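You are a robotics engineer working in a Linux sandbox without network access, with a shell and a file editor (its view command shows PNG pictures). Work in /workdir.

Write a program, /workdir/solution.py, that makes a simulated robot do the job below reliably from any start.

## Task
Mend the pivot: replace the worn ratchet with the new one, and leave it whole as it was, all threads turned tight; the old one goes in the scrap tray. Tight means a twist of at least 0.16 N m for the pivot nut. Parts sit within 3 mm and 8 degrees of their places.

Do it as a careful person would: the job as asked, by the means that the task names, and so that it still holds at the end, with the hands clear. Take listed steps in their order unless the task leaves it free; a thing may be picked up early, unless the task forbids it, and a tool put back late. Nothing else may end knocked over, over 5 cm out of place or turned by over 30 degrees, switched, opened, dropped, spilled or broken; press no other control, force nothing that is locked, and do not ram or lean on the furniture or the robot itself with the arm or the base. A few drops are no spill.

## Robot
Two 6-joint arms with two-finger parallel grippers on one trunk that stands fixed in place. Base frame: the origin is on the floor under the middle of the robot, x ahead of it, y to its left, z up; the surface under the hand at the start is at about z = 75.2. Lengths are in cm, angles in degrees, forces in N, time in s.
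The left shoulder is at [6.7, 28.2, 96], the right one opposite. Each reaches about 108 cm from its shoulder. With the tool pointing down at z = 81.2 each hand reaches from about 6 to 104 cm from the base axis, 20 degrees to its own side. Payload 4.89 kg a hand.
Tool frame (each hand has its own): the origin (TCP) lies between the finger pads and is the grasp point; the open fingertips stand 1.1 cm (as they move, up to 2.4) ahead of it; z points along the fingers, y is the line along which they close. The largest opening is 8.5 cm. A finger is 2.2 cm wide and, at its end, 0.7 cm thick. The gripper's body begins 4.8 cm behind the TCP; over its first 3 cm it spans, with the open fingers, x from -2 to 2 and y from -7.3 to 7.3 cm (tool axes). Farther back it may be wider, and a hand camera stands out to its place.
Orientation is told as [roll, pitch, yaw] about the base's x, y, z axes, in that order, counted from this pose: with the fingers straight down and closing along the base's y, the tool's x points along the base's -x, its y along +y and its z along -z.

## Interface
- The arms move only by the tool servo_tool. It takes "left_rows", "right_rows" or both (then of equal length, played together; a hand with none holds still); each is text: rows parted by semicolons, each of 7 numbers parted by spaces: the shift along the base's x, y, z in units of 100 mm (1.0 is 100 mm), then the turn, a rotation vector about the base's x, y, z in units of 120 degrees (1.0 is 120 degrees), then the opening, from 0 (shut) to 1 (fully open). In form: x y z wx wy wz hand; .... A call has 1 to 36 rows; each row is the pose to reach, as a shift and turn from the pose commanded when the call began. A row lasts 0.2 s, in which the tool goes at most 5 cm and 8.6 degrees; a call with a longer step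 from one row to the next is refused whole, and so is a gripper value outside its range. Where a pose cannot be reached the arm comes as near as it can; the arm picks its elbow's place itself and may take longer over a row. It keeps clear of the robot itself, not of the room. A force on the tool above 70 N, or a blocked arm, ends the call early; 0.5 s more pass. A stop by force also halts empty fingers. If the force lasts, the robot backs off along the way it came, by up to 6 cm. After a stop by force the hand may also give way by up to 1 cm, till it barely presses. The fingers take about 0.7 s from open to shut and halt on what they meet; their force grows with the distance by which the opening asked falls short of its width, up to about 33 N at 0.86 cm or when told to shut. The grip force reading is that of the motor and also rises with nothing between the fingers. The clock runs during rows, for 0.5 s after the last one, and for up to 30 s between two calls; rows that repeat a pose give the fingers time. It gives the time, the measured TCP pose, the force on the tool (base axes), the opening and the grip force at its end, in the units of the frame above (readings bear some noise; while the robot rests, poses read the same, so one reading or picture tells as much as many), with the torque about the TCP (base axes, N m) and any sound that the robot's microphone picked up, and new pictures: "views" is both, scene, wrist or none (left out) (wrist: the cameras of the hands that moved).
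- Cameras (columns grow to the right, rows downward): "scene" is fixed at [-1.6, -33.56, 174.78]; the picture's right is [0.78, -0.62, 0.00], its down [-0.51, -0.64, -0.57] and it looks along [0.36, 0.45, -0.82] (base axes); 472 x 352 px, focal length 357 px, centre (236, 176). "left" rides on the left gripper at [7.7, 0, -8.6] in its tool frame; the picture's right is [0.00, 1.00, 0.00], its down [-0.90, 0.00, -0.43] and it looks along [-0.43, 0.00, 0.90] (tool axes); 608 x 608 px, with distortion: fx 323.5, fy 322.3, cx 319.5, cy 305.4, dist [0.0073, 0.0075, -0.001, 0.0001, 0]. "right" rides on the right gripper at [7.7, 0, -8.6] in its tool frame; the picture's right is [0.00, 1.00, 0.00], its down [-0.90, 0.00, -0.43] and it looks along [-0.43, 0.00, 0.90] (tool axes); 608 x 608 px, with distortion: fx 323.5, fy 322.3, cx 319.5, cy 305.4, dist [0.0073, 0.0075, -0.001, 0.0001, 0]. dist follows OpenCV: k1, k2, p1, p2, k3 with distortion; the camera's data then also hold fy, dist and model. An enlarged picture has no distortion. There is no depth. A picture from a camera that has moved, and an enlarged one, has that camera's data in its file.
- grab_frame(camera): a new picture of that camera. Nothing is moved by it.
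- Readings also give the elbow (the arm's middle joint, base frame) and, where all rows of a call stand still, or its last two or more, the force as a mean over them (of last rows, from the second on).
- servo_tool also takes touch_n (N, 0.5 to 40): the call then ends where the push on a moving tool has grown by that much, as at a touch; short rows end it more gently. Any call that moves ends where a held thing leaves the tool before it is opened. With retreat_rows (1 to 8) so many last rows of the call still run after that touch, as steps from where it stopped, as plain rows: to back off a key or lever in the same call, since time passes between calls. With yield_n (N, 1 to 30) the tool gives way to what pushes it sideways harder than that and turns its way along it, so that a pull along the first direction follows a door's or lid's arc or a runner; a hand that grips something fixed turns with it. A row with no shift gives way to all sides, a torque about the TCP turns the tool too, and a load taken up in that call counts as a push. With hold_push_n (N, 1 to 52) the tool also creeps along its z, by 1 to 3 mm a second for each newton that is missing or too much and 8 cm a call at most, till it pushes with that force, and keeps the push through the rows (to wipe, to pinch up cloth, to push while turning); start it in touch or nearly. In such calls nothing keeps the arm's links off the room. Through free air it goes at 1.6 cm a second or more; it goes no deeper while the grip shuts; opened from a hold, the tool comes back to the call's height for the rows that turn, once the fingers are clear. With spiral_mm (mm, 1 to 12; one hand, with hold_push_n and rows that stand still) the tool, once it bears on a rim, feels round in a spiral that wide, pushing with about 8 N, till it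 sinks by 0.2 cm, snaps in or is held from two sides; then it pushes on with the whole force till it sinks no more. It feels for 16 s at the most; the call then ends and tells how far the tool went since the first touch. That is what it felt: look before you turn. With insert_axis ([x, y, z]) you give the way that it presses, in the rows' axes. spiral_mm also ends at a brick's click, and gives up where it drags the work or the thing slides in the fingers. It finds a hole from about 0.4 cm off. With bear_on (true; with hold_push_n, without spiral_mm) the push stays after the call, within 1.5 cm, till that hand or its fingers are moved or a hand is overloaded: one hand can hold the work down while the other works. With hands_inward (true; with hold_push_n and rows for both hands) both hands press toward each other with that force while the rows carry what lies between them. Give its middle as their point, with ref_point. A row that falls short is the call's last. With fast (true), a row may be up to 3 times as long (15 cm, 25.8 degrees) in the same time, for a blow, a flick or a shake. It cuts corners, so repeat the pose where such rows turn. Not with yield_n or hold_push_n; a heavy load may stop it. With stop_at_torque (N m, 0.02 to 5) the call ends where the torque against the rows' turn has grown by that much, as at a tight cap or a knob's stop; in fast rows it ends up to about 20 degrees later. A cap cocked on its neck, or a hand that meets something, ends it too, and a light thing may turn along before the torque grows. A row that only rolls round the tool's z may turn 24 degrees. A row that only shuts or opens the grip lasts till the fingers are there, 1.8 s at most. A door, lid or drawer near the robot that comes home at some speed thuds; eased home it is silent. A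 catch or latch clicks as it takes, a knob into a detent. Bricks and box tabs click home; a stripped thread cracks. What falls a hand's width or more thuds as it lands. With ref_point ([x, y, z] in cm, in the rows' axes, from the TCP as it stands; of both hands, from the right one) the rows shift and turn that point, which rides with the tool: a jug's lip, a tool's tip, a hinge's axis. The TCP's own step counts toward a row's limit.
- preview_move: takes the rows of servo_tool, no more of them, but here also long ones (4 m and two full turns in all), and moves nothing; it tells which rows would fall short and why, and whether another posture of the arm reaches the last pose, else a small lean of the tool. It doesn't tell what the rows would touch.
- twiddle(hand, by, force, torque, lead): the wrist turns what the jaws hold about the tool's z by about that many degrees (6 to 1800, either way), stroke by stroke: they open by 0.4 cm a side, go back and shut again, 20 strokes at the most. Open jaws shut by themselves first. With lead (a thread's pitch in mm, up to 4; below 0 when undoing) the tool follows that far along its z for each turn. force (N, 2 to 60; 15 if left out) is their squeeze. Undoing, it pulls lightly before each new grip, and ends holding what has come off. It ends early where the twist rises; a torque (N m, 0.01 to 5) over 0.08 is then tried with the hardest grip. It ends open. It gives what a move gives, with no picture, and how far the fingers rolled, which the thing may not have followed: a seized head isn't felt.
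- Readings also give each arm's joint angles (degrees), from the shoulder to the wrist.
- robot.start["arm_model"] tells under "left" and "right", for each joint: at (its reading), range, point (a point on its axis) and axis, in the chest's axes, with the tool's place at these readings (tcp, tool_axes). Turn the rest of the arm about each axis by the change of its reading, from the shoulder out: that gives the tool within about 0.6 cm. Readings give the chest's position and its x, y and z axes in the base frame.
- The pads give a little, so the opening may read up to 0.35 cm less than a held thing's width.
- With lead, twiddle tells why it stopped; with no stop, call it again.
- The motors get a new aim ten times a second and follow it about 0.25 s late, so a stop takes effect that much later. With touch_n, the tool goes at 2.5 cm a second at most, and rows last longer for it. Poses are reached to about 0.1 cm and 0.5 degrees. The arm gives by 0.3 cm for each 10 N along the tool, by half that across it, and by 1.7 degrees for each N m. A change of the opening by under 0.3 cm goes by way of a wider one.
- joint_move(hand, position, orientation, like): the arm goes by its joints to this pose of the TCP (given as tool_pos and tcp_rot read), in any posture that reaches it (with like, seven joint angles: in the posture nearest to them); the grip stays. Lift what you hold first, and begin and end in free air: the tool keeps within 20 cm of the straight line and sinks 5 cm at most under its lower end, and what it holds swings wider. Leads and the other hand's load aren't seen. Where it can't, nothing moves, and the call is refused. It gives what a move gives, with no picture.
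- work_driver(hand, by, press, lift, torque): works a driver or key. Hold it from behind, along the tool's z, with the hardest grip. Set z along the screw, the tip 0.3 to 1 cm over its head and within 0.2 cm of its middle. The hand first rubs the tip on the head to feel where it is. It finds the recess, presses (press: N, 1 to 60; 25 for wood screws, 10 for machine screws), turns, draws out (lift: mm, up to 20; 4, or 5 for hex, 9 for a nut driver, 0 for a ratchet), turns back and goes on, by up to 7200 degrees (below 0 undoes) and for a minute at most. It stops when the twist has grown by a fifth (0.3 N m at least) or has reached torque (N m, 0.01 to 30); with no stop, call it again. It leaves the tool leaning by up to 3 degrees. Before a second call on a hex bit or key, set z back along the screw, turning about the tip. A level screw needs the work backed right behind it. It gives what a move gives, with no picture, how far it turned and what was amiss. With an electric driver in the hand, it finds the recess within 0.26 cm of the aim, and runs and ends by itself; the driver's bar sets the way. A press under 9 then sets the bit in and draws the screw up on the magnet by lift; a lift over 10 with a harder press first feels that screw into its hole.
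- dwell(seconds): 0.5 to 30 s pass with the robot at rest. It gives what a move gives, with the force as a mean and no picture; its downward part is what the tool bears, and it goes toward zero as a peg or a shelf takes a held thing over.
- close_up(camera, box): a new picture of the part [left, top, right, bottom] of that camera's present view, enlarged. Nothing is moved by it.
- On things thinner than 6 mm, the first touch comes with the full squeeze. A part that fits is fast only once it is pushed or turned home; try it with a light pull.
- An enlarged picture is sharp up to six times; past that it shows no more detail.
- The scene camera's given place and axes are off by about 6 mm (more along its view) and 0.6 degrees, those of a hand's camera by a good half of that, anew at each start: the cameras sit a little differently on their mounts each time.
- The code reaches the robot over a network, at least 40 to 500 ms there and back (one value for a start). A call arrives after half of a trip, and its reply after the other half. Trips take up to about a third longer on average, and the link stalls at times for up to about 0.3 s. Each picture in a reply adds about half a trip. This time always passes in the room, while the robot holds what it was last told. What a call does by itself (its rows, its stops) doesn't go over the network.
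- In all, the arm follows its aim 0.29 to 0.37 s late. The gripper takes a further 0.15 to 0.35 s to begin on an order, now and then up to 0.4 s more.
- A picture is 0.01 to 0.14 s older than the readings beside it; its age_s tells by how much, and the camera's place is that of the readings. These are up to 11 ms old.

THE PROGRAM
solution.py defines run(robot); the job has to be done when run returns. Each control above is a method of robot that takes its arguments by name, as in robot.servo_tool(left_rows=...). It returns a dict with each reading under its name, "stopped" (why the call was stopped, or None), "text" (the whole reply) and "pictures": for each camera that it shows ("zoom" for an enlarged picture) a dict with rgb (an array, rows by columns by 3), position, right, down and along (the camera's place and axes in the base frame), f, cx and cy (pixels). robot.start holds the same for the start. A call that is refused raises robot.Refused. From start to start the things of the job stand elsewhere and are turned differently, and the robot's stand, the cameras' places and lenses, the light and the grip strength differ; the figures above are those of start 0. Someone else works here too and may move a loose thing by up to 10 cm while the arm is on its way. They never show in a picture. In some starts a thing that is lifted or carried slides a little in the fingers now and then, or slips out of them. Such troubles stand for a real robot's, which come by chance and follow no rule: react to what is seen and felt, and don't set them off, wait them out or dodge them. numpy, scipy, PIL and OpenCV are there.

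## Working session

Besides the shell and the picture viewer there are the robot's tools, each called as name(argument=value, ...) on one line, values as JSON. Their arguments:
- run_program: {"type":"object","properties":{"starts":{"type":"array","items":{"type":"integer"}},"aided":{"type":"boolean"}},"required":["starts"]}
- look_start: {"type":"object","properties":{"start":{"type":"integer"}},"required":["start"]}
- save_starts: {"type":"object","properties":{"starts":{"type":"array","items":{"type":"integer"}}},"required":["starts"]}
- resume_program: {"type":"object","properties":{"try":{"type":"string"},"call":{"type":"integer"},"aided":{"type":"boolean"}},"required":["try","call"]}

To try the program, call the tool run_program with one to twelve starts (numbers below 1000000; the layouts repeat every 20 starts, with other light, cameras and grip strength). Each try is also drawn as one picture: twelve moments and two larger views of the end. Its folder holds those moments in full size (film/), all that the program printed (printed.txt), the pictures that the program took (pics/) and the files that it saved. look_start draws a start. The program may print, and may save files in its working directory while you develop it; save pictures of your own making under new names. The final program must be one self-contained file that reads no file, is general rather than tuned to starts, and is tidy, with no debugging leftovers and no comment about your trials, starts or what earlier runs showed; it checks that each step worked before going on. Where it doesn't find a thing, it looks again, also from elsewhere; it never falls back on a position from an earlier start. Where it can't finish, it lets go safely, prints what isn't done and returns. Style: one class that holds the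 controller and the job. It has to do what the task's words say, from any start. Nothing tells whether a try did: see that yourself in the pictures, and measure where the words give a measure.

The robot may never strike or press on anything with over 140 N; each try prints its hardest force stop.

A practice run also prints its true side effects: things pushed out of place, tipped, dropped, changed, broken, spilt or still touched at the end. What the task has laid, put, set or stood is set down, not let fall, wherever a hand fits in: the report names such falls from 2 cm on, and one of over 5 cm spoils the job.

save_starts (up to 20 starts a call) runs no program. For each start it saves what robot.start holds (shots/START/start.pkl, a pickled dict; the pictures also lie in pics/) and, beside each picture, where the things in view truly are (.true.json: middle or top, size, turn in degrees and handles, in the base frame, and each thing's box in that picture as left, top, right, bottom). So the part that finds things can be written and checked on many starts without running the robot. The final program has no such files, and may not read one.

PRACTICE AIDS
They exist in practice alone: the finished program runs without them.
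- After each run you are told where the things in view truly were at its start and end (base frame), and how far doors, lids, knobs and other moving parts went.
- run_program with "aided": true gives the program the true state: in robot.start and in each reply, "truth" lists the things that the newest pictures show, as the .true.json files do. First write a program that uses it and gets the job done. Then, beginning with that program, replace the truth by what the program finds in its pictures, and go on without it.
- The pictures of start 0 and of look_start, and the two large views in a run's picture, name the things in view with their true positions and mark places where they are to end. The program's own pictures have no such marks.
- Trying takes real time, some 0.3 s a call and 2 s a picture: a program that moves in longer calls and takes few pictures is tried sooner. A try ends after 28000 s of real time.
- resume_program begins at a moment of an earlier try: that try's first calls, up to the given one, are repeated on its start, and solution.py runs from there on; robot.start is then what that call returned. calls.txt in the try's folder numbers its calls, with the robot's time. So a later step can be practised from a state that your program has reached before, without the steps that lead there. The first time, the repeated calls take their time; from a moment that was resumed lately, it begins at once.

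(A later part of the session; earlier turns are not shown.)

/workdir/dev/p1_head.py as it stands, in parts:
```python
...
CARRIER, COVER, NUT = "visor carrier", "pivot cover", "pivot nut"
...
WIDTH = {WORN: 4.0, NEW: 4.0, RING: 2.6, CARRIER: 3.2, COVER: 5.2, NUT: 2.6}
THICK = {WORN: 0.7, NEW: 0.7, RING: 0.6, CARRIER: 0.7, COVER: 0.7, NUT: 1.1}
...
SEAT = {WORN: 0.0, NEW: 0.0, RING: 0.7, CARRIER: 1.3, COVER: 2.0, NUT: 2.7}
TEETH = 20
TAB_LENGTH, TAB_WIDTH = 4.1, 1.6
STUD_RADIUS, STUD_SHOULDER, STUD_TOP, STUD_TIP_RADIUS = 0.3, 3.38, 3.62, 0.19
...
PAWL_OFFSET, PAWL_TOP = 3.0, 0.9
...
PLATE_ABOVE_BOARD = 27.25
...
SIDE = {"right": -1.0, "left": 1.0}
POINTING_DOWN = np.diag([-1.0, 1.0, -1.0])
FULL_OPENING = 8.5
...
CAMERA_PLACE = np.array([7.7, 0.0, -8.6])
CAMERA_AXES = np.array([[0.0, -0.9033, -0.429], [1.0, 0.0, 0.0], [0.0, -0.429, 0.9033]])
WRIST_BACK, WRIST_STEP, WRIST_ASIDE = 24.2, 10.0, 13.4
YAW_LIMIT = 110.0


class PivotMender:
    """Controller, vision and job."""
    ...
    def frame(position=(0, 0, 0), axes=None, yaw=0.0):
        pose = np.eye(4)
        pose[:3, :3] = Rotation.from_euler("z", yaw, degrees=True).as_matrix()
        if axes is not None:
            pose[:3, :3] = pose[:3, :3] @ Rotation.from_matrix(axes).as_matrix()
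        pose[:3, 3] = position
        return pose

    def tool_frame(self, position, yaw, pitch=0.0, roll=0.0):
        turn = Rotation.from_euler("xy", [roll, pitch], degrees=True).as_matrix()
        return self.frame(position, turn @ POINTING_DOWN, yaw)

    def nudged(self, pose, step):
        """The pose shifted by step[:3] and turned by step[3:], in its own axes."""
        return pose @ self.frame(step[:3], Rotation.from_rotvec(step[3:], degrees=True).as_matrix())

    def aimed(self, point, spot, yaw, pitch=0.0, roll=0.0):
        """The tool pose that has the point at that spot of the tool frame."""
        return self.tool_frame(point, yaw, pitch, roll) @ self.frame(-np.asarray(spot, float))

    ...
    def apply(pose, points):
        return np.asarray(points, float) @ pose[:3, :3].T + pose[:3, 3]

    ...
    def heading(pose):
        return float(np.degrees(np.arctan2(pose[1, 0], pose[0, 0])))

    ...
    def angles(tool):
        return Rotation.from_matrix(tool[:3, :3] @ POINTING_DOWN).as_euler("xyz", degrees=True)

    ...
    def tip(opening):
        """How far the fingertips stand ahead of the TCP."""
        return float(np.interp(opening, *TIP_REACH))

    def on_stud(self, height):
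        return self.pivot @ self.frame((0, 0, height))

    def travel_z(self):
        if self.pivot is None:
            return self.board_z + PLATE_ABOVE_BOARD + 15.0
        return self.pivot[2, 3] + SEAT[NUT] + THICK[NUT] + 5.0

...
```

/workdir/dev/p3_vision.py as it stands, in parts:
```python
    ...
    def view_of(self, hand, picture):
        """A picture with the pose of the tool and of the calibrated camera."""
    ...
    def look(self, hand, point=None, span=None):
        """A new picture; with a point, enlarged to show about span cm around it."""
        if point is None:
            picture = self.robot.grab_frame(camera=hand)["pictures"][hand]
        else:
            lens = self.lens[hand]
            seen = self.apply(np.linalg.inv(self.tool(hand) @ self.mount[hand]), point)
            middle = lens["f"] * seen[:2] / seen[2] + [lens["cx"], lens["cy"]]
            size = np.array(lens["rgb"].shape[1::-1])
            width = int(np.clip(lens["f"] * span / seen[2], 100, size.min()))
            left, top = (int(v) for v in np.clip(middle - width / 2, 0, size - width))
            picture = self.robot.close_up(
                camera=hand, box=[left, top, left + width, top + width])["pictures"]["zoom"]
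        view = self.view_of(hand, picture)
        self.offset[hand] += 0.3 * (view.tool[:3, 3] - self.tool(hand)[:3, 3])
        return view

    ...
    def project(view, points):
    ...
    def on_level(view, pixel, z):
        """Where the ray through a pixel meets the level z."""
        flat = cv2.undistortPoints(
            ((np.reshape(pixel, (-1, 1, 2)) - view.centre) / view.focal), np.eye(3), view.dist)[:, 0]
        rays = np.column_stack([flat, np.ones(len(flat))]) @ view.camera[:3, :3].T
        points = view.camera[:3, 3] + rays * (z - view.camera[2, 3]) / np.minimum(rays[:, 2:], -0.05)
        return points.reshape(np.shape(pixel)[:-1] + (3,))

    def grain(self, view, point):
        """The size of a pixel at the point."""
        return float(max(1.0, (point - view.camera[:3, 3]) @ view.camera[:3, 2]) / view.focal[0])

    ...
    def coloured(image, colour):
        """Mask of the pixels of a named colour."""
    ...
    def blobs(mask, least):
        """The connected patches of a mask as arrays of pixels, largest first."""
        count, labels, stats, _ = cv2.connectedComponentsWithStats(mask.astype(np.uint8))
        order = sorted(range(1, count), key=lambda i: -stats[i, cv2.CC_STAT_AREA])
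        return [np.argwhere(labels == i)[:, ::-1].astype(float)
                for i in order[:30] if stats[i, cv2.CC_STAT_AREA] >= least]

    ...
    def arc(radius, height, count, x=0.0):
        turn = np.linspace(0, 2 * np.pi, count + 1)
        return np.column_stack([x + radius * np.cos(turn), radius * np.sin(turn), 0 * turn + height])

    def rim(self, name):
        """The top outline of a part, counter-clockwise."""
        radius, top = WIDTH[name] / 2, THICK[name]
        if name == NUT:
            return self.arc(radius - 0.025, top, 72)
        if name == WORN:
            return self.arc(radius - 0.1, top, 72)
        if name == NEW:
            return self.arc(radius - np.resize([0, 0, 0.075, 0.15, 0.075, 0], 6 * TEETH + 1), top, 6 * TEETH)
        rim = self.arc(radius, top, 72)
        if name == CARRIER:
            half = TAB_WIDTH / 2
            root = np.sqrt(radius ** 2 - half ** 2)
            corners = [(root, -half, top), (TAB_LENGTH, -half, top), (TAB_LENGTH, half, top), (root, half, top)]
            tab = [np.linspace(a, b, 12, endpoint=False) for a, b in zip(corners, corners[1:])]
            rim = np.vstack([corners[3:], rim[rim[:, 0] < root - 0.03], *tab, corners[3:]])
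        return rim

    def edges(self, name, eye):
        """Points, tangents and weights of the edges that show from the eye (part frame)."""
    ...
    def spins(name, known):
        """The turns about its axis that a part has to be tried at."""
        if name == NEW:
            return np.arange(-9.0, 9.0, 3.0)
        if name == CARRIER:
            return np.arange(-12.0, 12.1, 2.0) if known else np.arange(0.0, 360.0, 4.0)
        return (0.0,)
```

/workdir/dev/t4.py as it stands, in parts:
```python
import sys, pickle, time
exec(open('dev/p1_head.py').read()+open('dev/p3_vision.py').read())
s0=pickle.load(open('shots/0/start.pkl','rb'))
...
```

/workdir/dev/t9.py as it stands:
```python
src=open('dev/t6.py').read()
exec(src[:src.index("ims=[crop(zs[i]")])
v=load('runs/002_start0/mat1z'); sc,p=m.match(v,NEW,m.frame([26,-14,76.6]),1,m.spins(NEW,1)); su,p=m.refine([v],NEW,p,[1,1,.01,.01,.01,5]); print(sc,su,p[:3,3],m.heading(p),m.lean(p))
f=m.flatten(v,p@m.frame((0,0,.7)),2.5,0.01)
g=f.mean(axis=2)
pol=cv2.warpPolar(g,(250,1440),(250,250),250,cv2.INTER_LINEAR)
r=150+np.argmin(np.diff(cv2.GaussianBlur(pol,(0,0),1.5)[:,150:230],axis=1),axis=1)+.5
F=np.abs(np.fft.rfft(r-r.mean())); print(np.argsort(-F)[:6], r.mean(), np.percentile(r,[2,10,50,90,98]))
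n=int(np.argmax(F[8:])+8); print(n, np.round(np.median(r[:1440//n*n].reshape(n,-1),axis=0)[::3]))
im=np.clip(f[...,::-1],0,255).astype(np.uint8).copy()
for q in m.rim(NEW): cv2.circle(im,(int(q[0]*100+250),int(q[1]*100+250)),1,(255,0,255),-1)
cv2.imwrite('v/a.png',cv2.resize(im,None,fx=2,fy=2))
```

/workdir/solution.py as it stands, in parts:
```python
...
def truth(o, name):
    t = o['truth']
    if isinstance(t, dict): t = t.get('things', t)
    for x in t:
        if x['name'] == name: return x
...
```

View /workdir/v/a.png

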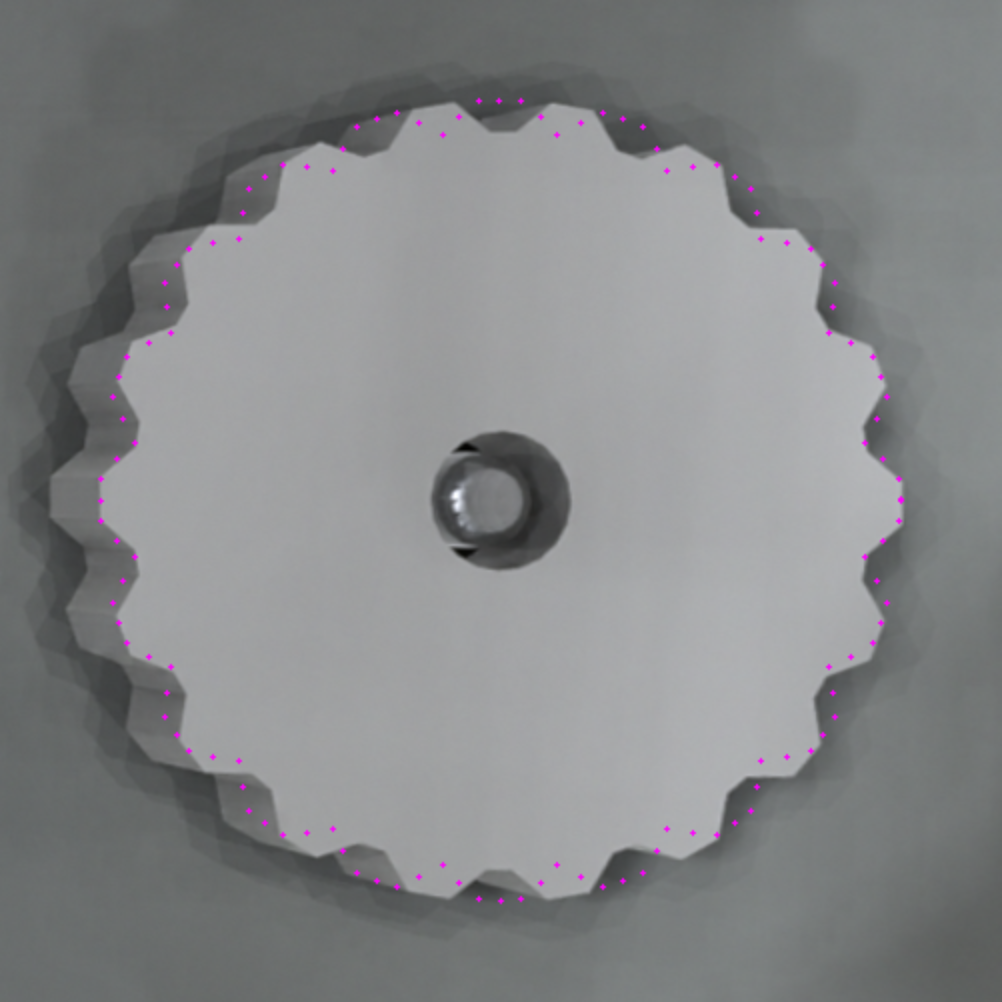

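```bash
cd /workdir; python3 - <<'E'
s=open('dev/p1_head.py').read()
s=s.replace("TEETH = 20\n","TEETH, TOOTH_DEPTH = 18, 0.155\n")
s=s.replace("""YAW_LIMIT = 110.0
""","""YAW_LIMIT = 110.0
TOUCHED = "as much as was asked"
""")
open('dev/p1_head.py','w').write(s)
s=open('dev/p3_vision.py').read()
s=s.replace("""            return self.arc(radius - np.resize([0, 0, 0.075, 0.15, 0.075, 0], 6 * TEETH + 1), top, 6 * TEETH)
""","""            depth = TOOTH_DEPTH * np.resize([0, 0, 0.45, 0.97, 1, 0.97, 0.45, 0], 8 * TEETH + 1)
            return self.arc(radius - depth, top, 8 * TEETH)
""")
s=s.replace("return np.arange(-9.0, 9.0, 3.0)","return np.linspace(-180 / TEETH, 180 / TEETH, 8, endpoint=False)")
s=s.replace("""            picture = self.robot.grab_frame(camera=hand)["pictures"][hand]""","""            picture = self.robot.grab_frame(camera=hand)["pictures"][hand]""")
open('dev/p3_vision.py','w').write(s)
E
python3 dev/t9.py | tail -4 | head -2
cat > dev/p2_motion.py <<'E'

    # ------------------------------------------------------------------ motion

    def call(self, control, **arguments):
        reply = getattr(self.robot, control)(**arguments)
        self.reading.update(reply)
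        return reply

    def tool(self, hand):
        roll, pitch, yaw = self.reading[f"{hand}_tcp_rot"]
        return self.tool_frame(self.offset[hand] + self.reading[f"{hand}_tool_pos"], yaw, pitch, roll)

    def play(self, hand, origin, poses, **options):
        """Run through poses, one a row. Returns whether a touch ended them."""
        rows = []
        for pose in poses:
            turn = Rotation.from_matrix(pose[:3, :3] @ origin[:3, :3].T).as_rotvec(degrees=True)
            row = [*(pose[:3, 3] - origin[:3, 3]) / 10, *turn / 120, self.opening[hand] / FULL_OPENING]
            rows.append(" ".join(f"{value:.5f}" for value in row))
        stopped = self.call("servo_tool", **{f"{hand}_rows": ";".join(rows)}, **options)["stopped"]
        if stopped and TOUCHED not in stopped:
            raise RuntimeError(stopped)
        return bool(stopped)

    def move(self, hand, goal, pace=3.0, **options):
        """Go straight to the goal at pace cm a row. Returns whether a touch ended the move."""
        origin = self.tool(hand)
        start, end = (np.append(pose[:3, 3], self.angles(pose)) for pose in (origin, goal))
        count = max(np.linalg.norm(end[:3] - start[:3]) / pace, np.linalg.norm(end[3:] - start[3:]) / 7.0, 1)
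        steps = np.linspace(start, end, int(np.ceil(count)) + 1)[1:]
        poses = [self.tool_frame(step[:3], step[5], step[4], step[3]) for step in steps] + [goal]
        size = 24 if np.linalg.norm(end[3:] - start[3:]) > 170 else 36
        for first in range(0, len(poses), size):
            if self.play(hand, origin, poses[first:first + size], **options):
                return True
            origin = poses[first:first + size][-1]
        if np.linalg.norm(self.tool(hand)[:3, 3] - goal[:3, 3]) > 1.5:
            raise RuntimeError(f"the {hand} hand does not reach its goal")
        return False

    def settle(self, hand, goal, tolerance=0.07, **options):
        """Go to the goal and correct what the arm falls short of it."""
        for _ in range(4):
            if self.move(hand, goal, pace=0.6, **options):
                raise RuntimeError(f"the {hand} hand met something on its way")
            if np.linalg.norm(self.tool(hand)[:3, 3] - goal[:3, 3]) < tolerance:
                return

    def rise(self, hand, height, pace=3.0, **options):
        return self.move(hand, self.frame((0, 0, height)) @ self.tool(hand), pace, **options)

    def set_fingers(self, hand, opening):
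        self.opening[hand] = min(opening, FULL_OPENING)
        self.play(hand, np.eye(4), [np.eye(4)] * 2)

    def travel(self, hand, goal):
        """Go up, over the helmet and down to the goal, with the other hand out of the way."""
        for other in SIDE:
            if other != hand:
                self.rest(other)
        self.hop(hand, goal)

    def hop(self, hand, goal):
        here, level = self.tool(hand), self.travel_z()
        if (np.linalg.norm(goal[:2, 3] - here[:2, 3]) > 1.5
                or np.linalg.norm(self.angles(goal) - self.angles(here)) > 5):
            if here[2, 3] < level - 1.5:
                self.rise(hand, level - here[2, 3])
            if goal[2, 3] < level - 1.5:
                self.move(hand, self.frame((0, 0, level - goal[2, 3])) @ goal)
        self.move(hand, goal)

    def rest(self, hand):
        """Bring a hand to its own side, high over the bench."""
        middle = 0.0 if self.pivot is None else self.pivot[1, 3]
        aside = max(32.0, SIDE[hand] * middle + 28.0)
        here = self.tool(hand)[:3, 3]
        if SIDE[hand] * here[1] < aside - 2.0 or here[2] < self.travel_z() + 3.0:
            self.hop(hand, self.tool_frame((36.0, SIDE[hand] * aside, self.travel_z() + 8.0), 0.0))

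    def grip(self, hand, name):
        """Shut the fingers on a part and check that they hold it."""
        self.set_fingers(hand, 0.0)
        if abs(self.reading[f"{hand}_opening"] - WIDTH[name]) > 0.4:
            self.set_fingers(hand, max(WIDTH[name], self.reading[f"{hand}_opening"]) + 1.0)
            raise RuntimeError(f"the fingers did not close on the {name}")
        self.held[hand] = name

    def release(self, hand):
        self.set_fingers(hand, WIDTH[self.held[hand]] + 0.9)
        self.held[hand] = None

    def holds(self, hand):
        """Whether the part that the hand took is still between its fingers."""
        name = self.held[hand]
        return name is not None and abs(self.reading[f"{hand}_opening"] - WIDTH[name]) < 0.6
E
cat > dev/p4_find.py <<'E'

    # ------------------------------------------------------------------ the pivot

    def helmet_in(self, view):
        """Area and middle of the largest green thing in a view."""
        level = self.board_z + 0.6 * PLATE_ABOVE_BOARD
        for patch in self.blobs(self.coloured(view.image, "green"), 400)[:1]:
            middle = self.on_level(view, patch.mean(axis=0), level)
            return len(patch) * self.grain(view, middle) ** 2, middle
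        return 0.0, None

    def pivot_in(self, view):
        """The pivot as seen from above: the nut on its cover, beside the red pawl."""
        plate_z = self.board_z + PLATE_ABOVE_BOARD
        green = cv2.dilate(self.coloured(view.image, "green").astype(np.uint8), np.ones((25, 25)))
        for patch in self.blobs(self.coloured(view.image, "red"), 30)[:8]:
            pawl = self.on_level(view, patch.mean(axis=0), plate_z + PAWL_TOP)
            area = len(patch) * self.grain(view, pawl) ** 2
            if not 0.6 < area < 9.0 or not green[patch[:, 1].astype(int), patch[:, 0].astype(int)].any():
                continue
            close = self.look(view.hand, pawl, 16.0)
            guess = self.frame((*pawl[:2], plate_z + SEAT[NUT]))
            likeness, nut = self.match(close, NUT, guess, PAWL_OFFSET + 1.5, cell=0.07)
            away = nut[:2, 3] - pawl[:2]
            if likeness > 0.2 and abs(np.linalg.norm(away) - PAWL_OFFSET) < 1.2:
                return self.frame((*nut[:2, 3], plate_z), yaw=np.degrees(np.arctan2(away[1], away[0])))
        return None

    def find_pivot(self, hand):
        """Look for the pivot from over the helmet, then from all along the bench."""
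        views = [self.view_of(side, self.lens[side]) for side in SIDE]
        middle = max((self.helmet_in(view) for view in views), key=lambda seen: seen[0])[1]
        stations = [(45.0, y) for y in (0.0, -20.0, 20.0)] + [(60.0, 0.0)]
        for attempt in range(2 * len(stations) + 2):
            if attempt >= 2 and attempt % 2 == 0 or middle is None:
                middle = stations[(attempt // 2 - 1) % len(stations)]
            place = (np.clip(middle[0], 30.0, 65.0), np.clip(middle[1], -30.0, 30.0), self.travel_z())
            self.travel(hand, self.tool_frame(place, 0.0))
            view = self.look(hand)
            self.pivot = self.pivot_in(view)
            if self.pivot is not None:
                return
            middle = self.helmet_in(view)[1]
        raise RuntimeError("the pivot is nowhere to be seen")

    def calibrate(self, hand):
        """Find how the camera sits on the hand, and the exact place of the pivot, by
        feeling the top of the nut and looking at it from several sides."""
        top = self.apply(self.on_stud(SEAT[NUT]), (0, 0, THICK[NUT]))
        nominal, views, marks, felt = self.mount[hand], [], [], None

        def mark(view, reach, depth):
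            guess = self.frame(top - [0, 0, THICK[NUT]])
            likeness, pose = self.match(view, NUT, guess, reach)
            support, pose = self.refine([view], NUT, pose, (1, 1, depth, 1.5, 1.5, 0.01))
            if likeness < 0.2 or support < 0.3:
                return None
            return self.project(view, self.apply(pose, (0, 0, THICK[NUT])))

        def misses(numbers):
            errors = [numbers[3:] / (0.4, 0.4, 0.8, 0.5, 0.5, 0.5)]
            errors.append([(numbers[2] - top[2]) / 2.0 if felt is None else (numbers[2] - felt) / 0.01])
            self.mount[hand] = self.nudged(nominal, numbers[3:])
            for view, pixel in zip(views, marks):
                view.camera = view.tool @ self.mount[hand]
                if pixel is not None:
                    errors.append((self.project(view, numbers[:3]) - pixel) * self.grain(view, top) / 0.015)
            return np.concatenate(errors)

        def solve():
            fit = least_squares(misses, np.append(top, np.zeros(6)), loss="soft_l1", f_scale=3.0)
            misses(fit.x)
            return fit.x[:3]

        self.opening[hand] = FULL_OPENING
        for yaw, spot in CALIBRATION_VIEWS:
            self.travel(hand, self.aimed(top, spot, yaw))
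            views.append(self.look(hand, top, 9.0))
            marks.append(mark(views[-1], 1.5, 0.5))
            top = solve()
        if sum(pixel is not None for pixel in marks) < len(marks) - 2:
            raise RuntimeError("the nut does not show clearly")

        self.opening[hand] = 0.0
        self.move(hand, self.aimed(top, (0, 0, self.tip(0) + 2.5), CALIBRATION_VIEWS[-1][0]), pace=0.8)
        if not self.rise(hand, -4.5, pace=0.12, touch_n=2.0):
            raise RuntimeError("the fingers do not feel the nut")
        felt = self.tool(hand)[2, 3] - self.tip(0)
        self.rise(hand, 3.0)
        top = solve()
        marks[:] = [mark(view, 0.3, 0.05) for view in views]
        top = solve()

        cover = self.frame(top - [0, 0, THICK[NUT] + THICK[COVER]], yaw=self.heading(self.pivot))
        cover = self.refine(views, COVER, cover, (0.1, 0.1, 0.1, 2, 2, 0.01), reach=0.2)[1]
        self.pivot = self.frame(top, cover[:3, :3]) @ self.frame((0, 0, -SEAT[NUT] - THICK[NUT]))
        tabs = [self.match(view, CARRIER, self.on_stud(SEAT[CARRIER]), 0.05, np.arange(-24, 25, 2.0))
                for view in views]
        tab = max(tabs, key=lambda found: found[0])[1]
        self.pivot = tab @ self.frame((0, 0, -SEAT[CARRIER]))
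        self.pivot[:3, 3] += top - self.apply(self.pivot, (0, 0, SEAT[NUT] + THICK[NUT]))
        self.board_z = self.pivot[2, 3] - PLATE_ABOVE_BOARD
E
python3 - <<'E'
s=open('/workdir/dev/p1_head.py').read()
s=s.replace("""TOUCHED = "as much as was asked"
""","""TOUCHED = "as much as was asked"
# Yaw of the tool, and where the nut lies in the tool frame.
CALIBRATION_VIEWS = [(0, (0, 0, 7)), (-90, (0, 0, 4.5)), (-60, (7, 5, 4.5)), (0, (7, -5, 4.5)),
                     (45, (-2, 0, 13)), (90, (6, 0, 4.5)), (90, (0, 0, 4.5))]
""")
open('/workdir/dev/p1_head.py','w').write(s)
E
cat > dev/hooks.py <<'E'


# ======================= development hooks (not part of the final program) =======================
import pickle, time, traceback
np.set_printoptions(precision=3, suppress=True, linewidth=200)
class Budget(BaseException): pass
class Spy:
    def __init__(s, robot, budget):
        s.r = robot; s.start = robot.start; s.Refused = robot.Refused; s.n = 0; s.budget = budget; s.truth = {}; s.clock = 0; s.m = None; s.t0 = time.time()
    def __getattr__(s, name):
        def f(**k):
            s.n += 1
            if s.n > s.budget: raise Budget()
            o = getattr(s.r, name)(**k)
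            s.clock = o.get('clock', s.clock)
            t = o.get('truth')
            if t:
                if isinstance(t, dict): t = t.get('things', t)
                s.truth = {x['name']: x for x in t}
            if name not in ('grab_frame', 'close_up'):
                h = k.get('hand') or ('left' if 'left_rows' in k else 'right')
                extra = {a: b for a, b in k.items() if not a.endswith('_rows') and a != 'hand'}
                print(f"#{s.n} t={s.clock:.0f} {name[:5]} {h[0]}", o[h+'_tool_pos'], o[h+'_tcp_rot'], 'F', o[h+'_ft_force'], 'Tz', o[h+'_wrist_torque'][2], 'o', o[h+'_opening'], 'g', o[h+'_grip_force'], extra or '', ('STOP ' + (o['stopped'][:30] + ' touch' if TOUCHED in o['stopped'] else o['stopped'])) if o['stopped'] else '',
                      {a: b for a, b in o.items() if not a.startswith(('left', 'right', 'chest')) and a not in ('clock', 'stopped', 'text', 'pictures', 'truth')} or '')
            else: s.last_picture = list(o['pictures'].values())[0]
            return o
        return f
def fmt(p): return f"{p[:3,3]} hd {PivotMender.heading(p):.1f} tilt {np.degrees(p[:2,2]).round(1)}"
class Dev(PivotMender):
    def look(s, hand, point=None, span=None):
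        v = super().look(hand, point, span); v.n = s.robot.n
        pic = dict(s.robot.last_picture); ok, jpg = cv2.imencode('.png', pic.pop('rgb'))
        pickle.dump(dict(pic=pic, png=jpg, hand=hand, mount=s.mount[hand], pivot=s.pivot, stack=list(s.stack), white=s.white[hand], truth=s.robot.truth), open(f'v{v.n:03d}.pkl', 'wb'))
        return v
    def match(s, view, name, pose, reach, spins=(0.0,), cell=0.04):
        r = super().match(view, name, pose, reach, spins, cell); s.last_match = r[0]
        return r
    def refine(s, views, name, pose, spread, reach=0.12):
        r = super().refine(views, name, pose, spread, reach); v = views[-1]
        t = s.robot.truth.get(name)
        inhand = s.held[v.hand] == name
        print(f"   see v{[w.n for w in views]} {name}: match {getattr(s,'last_match',0):.2f} support {r[0]:.2f}", fmt(r[1]), ('in tool ' + fmt(np.linalg.inv(v.tool @ s.frame((0,0,0), POINTING_DOWN)) @ r[1])) if inhand else '', ('truth', t['centre'], t['yaw'], t['tilt']) if t else '')
        im = np.clip(v.image[..., ::-1], 0, 255).astype(np.uint8).copy()
        p = s.edges(name, s.apply(np.linalg.inv(r[1]), v.camera[:3, 3]))[0]
        for u in s.project(v, s.apply(r[1], p)): cv2.circle(im, (int(u[0]*8), int(u[1]*8)), 8, (255, 0, 255), -1, cv2.LINE_AA, 3)
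        cv2.putText(im, f"{name} {r[0]:.2f}", (5, 55), 0, .8, (0, 255, 255), 2)
        cv2.imwrite(f"o{v.n:03d}.jpg", im)
        return r
    def save(s):
        pickle.dump({k: v for k, v in vars(s).items() if k not in ('robot', 'reading')}, open(f'state{s.robot.n:03d}.pkl', 'wb'))
        print(f'== state{s.robot.n:03d} real {time.time()-s.robot.t0:.0f}s stack', s.stack, 'held', s.held, 'pivot', fmt(s.pivot) if s.pivot is not None else None)
    def calibrate(s, hand):
        super().calibrate(hand)
        d = np.linalg.inv(s.frame(CAMERA_PLACE, CAMERA_AXES)) @ s.mount[hand]
        print('mount', hand, d[:3, 3], Rotation.from_matrix(d[:3, :3]).as_rotvec(degrees=True), 'offset', s.offset[hand], 'top', s.apply(s.pivot, (0, 0, 3.8))); s.save()
def run(robot):
    spy = Spy(robot, BUDGET); m = Dev(spy)
    try: script(m)
    except Budget: print('BUDGET EXHAUSTED')
    except Exception: traceback.print_exc(file=__import__('sys').stdout)
    print('real', time.time() - spy.t0, 'clock', spy.clock, 'calls', spy.n)
E
cat > dev/s1.py <<'E'
BUDGET = 120
def script(m):
    m.find_pivot('right'); print('pivot', fmt(m.pivot))
    m.calibrate('left')
    m.calibrate('right')
    for y in (0, 90):
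        m.travel('right', m.tool_frame(m.pivot[:3,3] + [-8, -19, 9], y)); m.look('right')
    m.travel('left', m.tool_frame(m.pivot[:3,3] + [-12, 17, 9], 0)); m.look('left')
E
cat > dev/build.sh <<'E'
#!/bin/bash
# build.sh SCRIPT  -> development solution.py ; build.sh -> final
cd /workdir
parts="dev/p1_head.py dev/p2_motion.py dev/p3_vision.py dev/p4_find.py"
[ -f dev/p5_job.py ] && parts="$parts dev/p5_job.py"
cat $parts > dev/all.py
if [ -n "$1" ]; then cat dev/all.py dev/hooks.py dev/$1.py > solution.py; else cat dev/all.py dev/p9_run.py > solution.py; fi
python3 -m py_compile solution.py && wc -l solution.py
E
chmod +x dev/build.sh; sed -i '1s/^    # ---/\n    # ---/' dev/p3_vision.py; dev/build.sh s1
```

```text
nut 0.7176057678845462 [ 42.855   4.39  105.725] [0.927 1.321]
1.010488510131836 0.9573996383320394 [ 25.935 -14.066  76.605] -1.9288953465570287 0.00026055627460102275
697 solution.py
```

run_program(starts=[0,2,13], aided=true)

```text
start 0: the program ran to its end; ended at 85 s after 46 calls; force stops 0; side effects: none; picture: runs/008_start0/film.png
truly, at the start (base frame, cm): new ratchet middle [26.0, -14.0, 76.9], turned -90.0 degrees; visor carrier middle [42.9, 5.6, 104.7], turned -90.0 degrees; pivot cover middle [42.9, 4.4, 105.4], turned -90.0 degrees; pawl middle [42.9, 1.4, 103.6], turned -90.0 degrees; pivot nut middle [42.9, 4.5, 106.3], turned -90.0 degrees; worn ratchet middle [42.9, 4.4, 103.4], turned -90.0 degrees; scrap tray top [27.1, 19.8, 76.2], turned -90.0 degrees; green helmet middle [43.2, 4.2, 91.9], turned -90.0 degrees
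truly, at the end (base frame, cm): new ratchet middle [26.0, -14.0, 76.9], turned -90.0 degrees; damper ring middle [42.9, 4.4, 104.1], turned -90.0 degrees; visor carrier middle [42.9, 5.6, 104.7], turned -90.0 degrees; pivot cover middle [42.9, 4.4, 105.4], turned -90.0 degrees; pawl middle [42.9, 1.4, 103.6], turned -90.0 degrees; pivot nut middle [42.9, 4.5, 106.3], turned -90.0 degrees; worn ratchet middle [42.9, 4.4, 103.4], turned -90.0 degrees; scrap tray top [27.1, 19.8, 76.2], turned -90.0 degrees; green helmet middle [43.2, 4.2, 91.9], turned -90.0 degrees; scrap tray middle [27.1, 19.8, 77.2], turned -90.0 degrees; green cloth middle [30.8, 38.4, 76.9]; cradle board middle [40.0, 4.0, 77.6], turned -90.0 degrees; pink cloth middle [46.1, 36.2, 76.4]; divider middle [41.5, -39.7, 78.8], turned 0.0 degrees
856   4.235 105.845] hd -0.0 tilt [1.  1.6]  ('truth', [42.9, 4.5, 106.3], -90.0, 1)
#37 t=63 servo r [42.93, 4.48, 111.5] [0.2, 0.2, 90.1] F [0.6, 0.0, 0.6] Tz -0.02 o 0.0 g 24.9   
#38 t=68 servo r [42.95, 4.55, 109.25] [0.2, 0.3, 90.1] F [-0.4, 0.3, 1.2] Tz 0.01 o 0.0 g 24.9 {'touch_n': 2.0} STOP stopped in row 21 (right hand) touch {'stopped in row 21 (right hand)': "the force on the tool changed by as much as was asked; the commanded pose now lies on the row's line, as far along as the tool got"}
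#39 t=69 servo r [42.97, 4.57, 112.12] [0.2, 0.2, 90.1] F [-0.4, 0.2, -0.9] Tz -0.03 o 0.0 g 24.4   
   see v[24] pivot nut: match 0.97 support 0.77 [ 42.861   4.439 105.765] hd -0.0 tilt [0.5 0.2]  ('truth', [42.9, 4.5, 106.3], -90.0, 1)
   see v[26] pivot nut: match 0.85 support 0.73 [ 42.833   4.41  105.801] hd -0.0 tilt [1.7 0.6]  ('truth', [42.9, 4.5, 106.3], -90.0, 1)
   see v[28] pivot nut: match 1.00 support 0.78 [ 42.871   4.406 105.769] hd -0.0 tilt [0.4 0.3]  ('truth', [42.9, 4.5, 106.3], -90.0, 1)
   see v[30] pivot nut: match 0.89 support 0.75 [ 42.875   4.397 105.752] hd -0.0 tilt [0.5 1. ]  ('truth', [42.9, 4.5, 106.3], -90.0, 1)
   see v[32] pivot nut: match 0.98 support 0.76 [ 42.869   4.411 105.764] hd 0.0 tilt [ 0.8 -0.3]  ('truth', [42.9, 4.5, 106.3], -90.0, 1)
   see v[34] pivot nut: match 1.05 support 0.77 [ 42.894   4.397 105.761] hd 0.0 tilt [-0.3  0.4]  ('truth', [42.9, 4.5, 106.3], -90.0, 1)
   see v[36] pivot nut: match 0.94 support 0.72 [ 42.873   4.368 105.8  ] hd -0.0 tilt [0.3 1.1]  ('truth', [42.9, 4.5, 106.3], -90.0, 1)
   see v[24, 26, 28, 30, 32, 34, 36] pivot cover: match 0.94 support 0.65 [ 42.867   4.333 105.066] hd 89.4 tilt [1.2 1. ]  ('truth', [42.9, 4.4, 105.4], -90.0, 1)
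mount right [ 0.285 -0.27  -0.77 ] [-0.204 -0.062  0.157] offset [-0.018 -0.052  0.01 ] top [ 42.88    4.414 106.86 ]
== state039 real 110s stack ['worn ratchet', 'damper ring', 'visor carrier', 'pivot cover', 'pivot nut'] held {'right': None, 'left': None} pivot [ 42.797   4.349 103.062] hd 89.4 tilt [1.2 1. ]
#40 t=76 servo r [34.74, -14.45, 112.24] [-0.2, 0.2, 0.0] F [-0.6, 0.5, 0.1] Tz -0.01 o 0.0 g 25.1   
#42 t=79 servo r [34.84, -14.7, 111.93] [0.0, -0.1, 89.8] F [-0.1, -0.1, 0.2] Tz 0.03 o 0.0 g 24.1   
#44 t=83 servo r [35.94, -31.99, 119.89] [-0.2, -0.1, 0.3] F [-0.1, -0.4, 0.0] Tz 0.01 o 0.0 g 24.5   
#45 t=85 servo l [30.74, 21.42, 112.14] [0.1, -0.2, 0.0] F [0.2, 0.0, 0.4] Tz 0.0 o 0.01 g 26.4   
real 133.87371301651 clock 85.0 calls 46

start 2: the program ran to its end; ended at 88 s after 47 calls; force stops 0; side effects: none; picture: runs/008_start2/film.png
truly, at the start (base frame, cm): new ratchet middle [31.0, -29.0, 76.9], turned -90.0 degrees; visor carrier middle [47.9, -9.4, 104.7], turned -90.0 degrees; pivot cover middle [47.9, -10.6, 105.4], turned -90.0 degrees; pawl middle [47.9, -13.6, 103.6], turned -90.0 degrees; pivot nut middle [47.9, -10.5, 106.3], turned -90.0 degrees; worn ratchet middle [47.9, -10.6, 103.4], turned -90.0 degrees; scrap tray top [32.1, 4.8, 76.2], turned -90.0 degrees; green helmet middle [48.2, -10.8, 91.9], turned -90.0 degrees
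truly, at the end (base frame, cm): new ratchet middle [31.0, -29.0, 76.9], turned -90.0 degrees; damper ring middle [47.9, -10.6, 104.1], turned -90.0 degrees; visor carrier middle [47.9, -9.4, 104.7], turned -90.0 degrees; pivot cover middle [47.9, -10.6, 105.4], turned -90.0 degrees; pawl middle [47.9, -13.6, 103.6], turned -90.0 degrees; pivot nut middle [47.9, -10.5, 106.3], turned -90.0 degrees; worn ratchet middle [47.9, -10.6, 103.4], turned -90.0 degrees; scrap tray top [32.1, 4.8, 76.2], turned -90.0 degrees; green helmet middle [48.2, -10.8, 91.9], turned -90.0 degrees; scrap tray middle [32.1, 4.8, 77.2], turned -90.0 degrees; green cloth middle [35.8, 23.4, 76.9]; cradle board middle [45.0, -11.0, 77.6], turned -90.0 degrees; pink cloth middle [51.1, 21.2, 76.4]
 [-0.   1.7]  ('truth', [47.9, -10.5, 106.3], -90.0, 1)
#38 t=66 servo r [47.95, -10.49, 111.43] [-0.1, -0.2, 90.0] F [0.1, -0.2, 0.8] Tz 0.0 o 0.01 g 33.5   
#39 t=70 servo r [47.91, -10.6, 109.27] [-0.1, -0.2, 90.0] F [0.5, 0.1, 1.0] Tz -0.02 o 0.01 g 32.6 {'touch_n': 2.0} STOP stopped in row 19 (right hand) touch {'stopped in row 19 (right hand)': "the force on the tool changed by as much as was asked; the commanded pose now lies on the row's line, as far along as the tool got"}
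#40 t=71 servo r [47.79, -10.62, 112.27] [-0.1, -0.2, 90.0] F [-0.1, 0.7, 0.3] Tz 0.02 o 0.01 g 33.0   
   see v[25] pivot nut: match 1.00 support 0.78 [ 47.963 -10.518 105.795] hd -0.0 tilt [0.4 0.1]  ('truth', [47.9, -10.5, 106.3], -90.0, 1)
   see v[27] pivot nut: match 0.90 support 0.75 [ 47.929 -10.523 105.825] hd -0.0 tilt [1.4 0.7]  ('truth', [47.9, -10.5, 106.3], -90.0, 1)
   see v[29] pivot nut: match 0.99 support 0.76 [ 47.941 -10.524 105.787] hd 0.0 tilt [ 0.2 -0.3]  ('truth', [47.9, -10.5, 106.3], -90.0, 1)
   see v[31] pivot nut: match 0.92 support 0.76 [ 47.93  -10.525 105.797] hd -0.0 tilt [1.  0.7]  ('truth', [47.9, -10.5, 106.3], -90.0, 1)
   see v[33] pivot nut: match 0.95 support 0.76 [ 47.926 -10.537 105.804] hd 0.0 tilt [ 0.8 -0.1]  ('truth', [47.9, -10.5, 106.3], -90.0, 1)
   see v[35] pivot nut: match 1.03 support 0.78 [ 47.962 -10.554 105.81 ] hd 0.0 tilt [-0.4  0.7]  ('truth', [47.9, -10.5, 106.3], -90.0, 1)
   see v[37] pivot nut: match 0.97 support 0.71 [ 47.962 -10.54  105.81 ] hd 0.0 tilt [-0.1  1.6]  ('truth', [47.9, -10.5, 106.3], -90.0, 1)
   see v[25, 27, 29, 31, 33, 35, 37] pivot cover: match 0.97 support 0.63 [ 47.936 -10.602 105.1  ] hd 90.3 tilt [1.4 0.8]  ('truth', [47.9, -10.6, 105.4], -90.0, 1)
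mount right [0.196 0.145 0.153] [-0.1    0.011 -0.082] offset [ 0.065 -0.01   0.024] top [ 47.954 -10.524 106.894]
== state040 real 118s stack ['worn ratchet', 'damper ring', 'visor carrier', 'pivot cover', 'pivot nut'] held {'right': None, 'left': None} pivot [ 47.862 -10.577 103.095] hd 90.3 tilt [1.4 0.8]
#41 t=78 servo r [39.82, -29.64, 112.02] [0.1, 0.3, 0.1] F [0.5, 0.1, 0.7] Tz 0.01 o 0.01 g 32.9   
#43 t=81 servo r [39.9, -29.39, 112.19] [0.3, -0.2, 89.9] F [0.4, 0.2, 0.0] Tz -0.01 o 0.01 g 32.7   
#45 t=85 servo r [35.8, -38.64, 119.88] [-0.4, 0.0, 0.0] F [-0.2, -1.0, -0.3] Tz 0.01 o 0.01 g 32.4   
#46 t=88 servo l [35.74, 6.35, 112.34] [0.0, 0.0, -0.1] F [-0.9, 0.1, 0.0] Tz 0.01 o 0.01 g 31.6   
real 144.16134643554688 clock 87.8 calls 47

start 13: the program ran to its end; ended at 97 s after 47 calls; force stops 0; side effects: none; picture: runs/008_start13/film.png
truly, at the start (base frame, cm): new ratchet middle [31.0, -19.0, 76.9], turned -90.0 degrees; visor carrier middle [47.9, 0.6, 104.7], turned -90.0 degrees; pivot cover middle [47.9, -0.6, 105.4], turned -90.0 degrees; pawl middle [47.9, -3.6, 103.6], turned -90.0 degrees; pivot nut middle [47.9, -0.5, 106.3], turned -90.0 degrees; worn ratchet middle [47.9, -0.6, 103.4], turned -90.0 degrees; scrap tray top [32.1, 14.8, 76.2], turned -90.0 degrees; green helmet middle [48.2, -0.8, 91.9], turned -90.0 degrees; scrap tray middle [32.1, 14.8, 77.2], turned -90.0 degrees
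truly, at the end (base frame, cm): new ratchet middle [31.0, -19.0, 76.9], turned -90.0 degrees; damper ring middle [47.9, -0.6, 104.1], turned -90.0 degrees; visor carrier middle [47.9, 0.6, 104.7], turned -90.0 degrees; pivot cover middle [47.9, -0.6, 105.4], turned -90.0 degrees; pawl middle [47.9, -3.6, 103.6], turned -90.0 degrees; pivot nut middle [47.9, -0.5, 106.3], turned -90.0 degrees; worn ratchet middle [47.9, -0.6, 103.4], turned -90.0 degrees; scrap tray top [32.1, 14.8, 76.2], turned -90.0 degrees; green helmet middle [48.2, -0.8, 91.9], turned -90.0 degrees; scrap tray middle [32.1, 14.8, 77.2], turned -90.0 degrees; green cloth middle [35.8, 33.4, 76.9]; pink cloth middle [51.1, 31.2, 76.4]; cradle board middle [45.0, -1.0, 77.6], turned -90.0 degrees; divider middle [46.5, -44.7, 78.8], turned 0.0 degrees
hd 0.0 tilt [-0.5  2.4]  ('truth', [47.9, -0.5, 106.3], -90.0, 1)
#38 t=73 servo r [47.91, -0.51, 111.43] [-0.2, 0.0, 90.0] F [0.3, -0.3, -0.1] Tz 0.01 o 0.02 g 20.9   
#39 t=78 servo r [47.88, -0.44, 109.25] [-0.2, 0.1, 90.0] F [-0.1, -0.5, 0.3] Tz 0.0 o 0.02 g 21.1 {'touch_n': 2.0} STOP stopped in row 21 (right hand) touch {'stopped in row 21 (right hand)': "the force on the tool changed by as much as was asked; the commanded pose now lies on the row's line, as far along as the tool got"}
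#40 t=79 servo r [47.81, -0.36, 112.37] [-0.2, 0.1, 90.0] F [-0.3, -0.6, 0.6] Tz 0.0 o 0.02 g 20.4   
   see v[25] pivot nut: match 0.96 support 0.77 [ 48.02   -0.507 105.79 ] hd -0.0 tilt [0.5 0. ]  ('truth', [47.9, -0.5, 106.3], -90.0, 1)
   see v[27] pivot nut: match 0.91 support 0.75 [ 48.011  -0.524 105.803] hd -0.0 tilt [1.3 0.5]  ('truth', [47.9, -0.5, 106.3], -90.0, 1)
   see v[29] pivot nut: match 0.97 support 0.76 [ 48.013  -0.513 105.787] hd -0.0 tilt [0.7 0.2]  ('truth', [47.9, -0.5, 106.3], -90.0, 1)
   see v[31] pivot nut: match 0.91 support 0.76 [ 48.016  -0.522 105.79 ] hd -0.0 tilt [0.9 1.1]  ('truth', [47.9, -0.5, 106.3], -90.0, 1)
   see v[33] pivot nut: match 0.98 support 0.76 [ 48.017  -0.507 105.779] hd 0.0 tilt [ 1.  -0.2]  ('truth', [47.9, -0.5, 106.3], -90.0, 1)
   see v[35] pivot nut: match 1.07 support 0.77 [ 48.05   -0.524 105.774] hd 0.0 tilt [-0.7  0.7]  ('truth', [47.9, -0.5, 106.3], -90.0, 1)
   see v[37] pivot nut: match 0.90 support 0.69 [ 48.05   -0.563 105.781] hd 0.0 tilt [-0.3  2.5]  ('truth', [47.9, -0.5, 106.3], -90.0, 1)
   see v[25, 27, 29, 31, 33, 35, 37] pivot cover: match 0.90 support 0.70 [ 48.025  -0.587 105.085] hd 89.4 tilt [1.  1.2]  ('truth', [47.9, -0.6, 105.4], -90.0, 1)
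mount right [-0.006  0.02  -0.474] [ 0.394 -0.295  0.005] offset [0.107 0.022 0.031] top [ 48.036  -0.511 106.881]
== state040 real 120s stack ['worn ratchet', 'damper ring', 'visor carrier', 'pivot cover', 'pivot nut'] held {'right': None, 'left': None} pivot [ 47.973  -0.588 103.082] hd 89.4 tilt [1.  1.2]
#41 t=86 servo r [39.92, -19.71, 111.91] [0.4, -0.2, 0.1] F [-0.1, -0.1, -0.6] Tz 0.0 o 0.02 g 20.9   
#43 t=90 servo r [39.84, -19.62, 112.0] [0.0, 0.0, 89.8] F [-1.0, 0.4, 0.4] Tz -0.02 o 0.02 g 20.2   
#45 t=94 servo r [35.95, -31.97, 119.98] [-0.1, 0.2, 0.0] F [0.3, 0.7, -0.8] Tz 0.03 o 0.02 g 20.7   
#46 t=96 servo l [35.83, 16.47, 112.17] [0.1, 0.2, 0.0] F [0.5, -0.2, 0.0] Tz 0.02 o 0.01 g 28.0   
real 145.52571749687195 clock 96.1 calls 47
```

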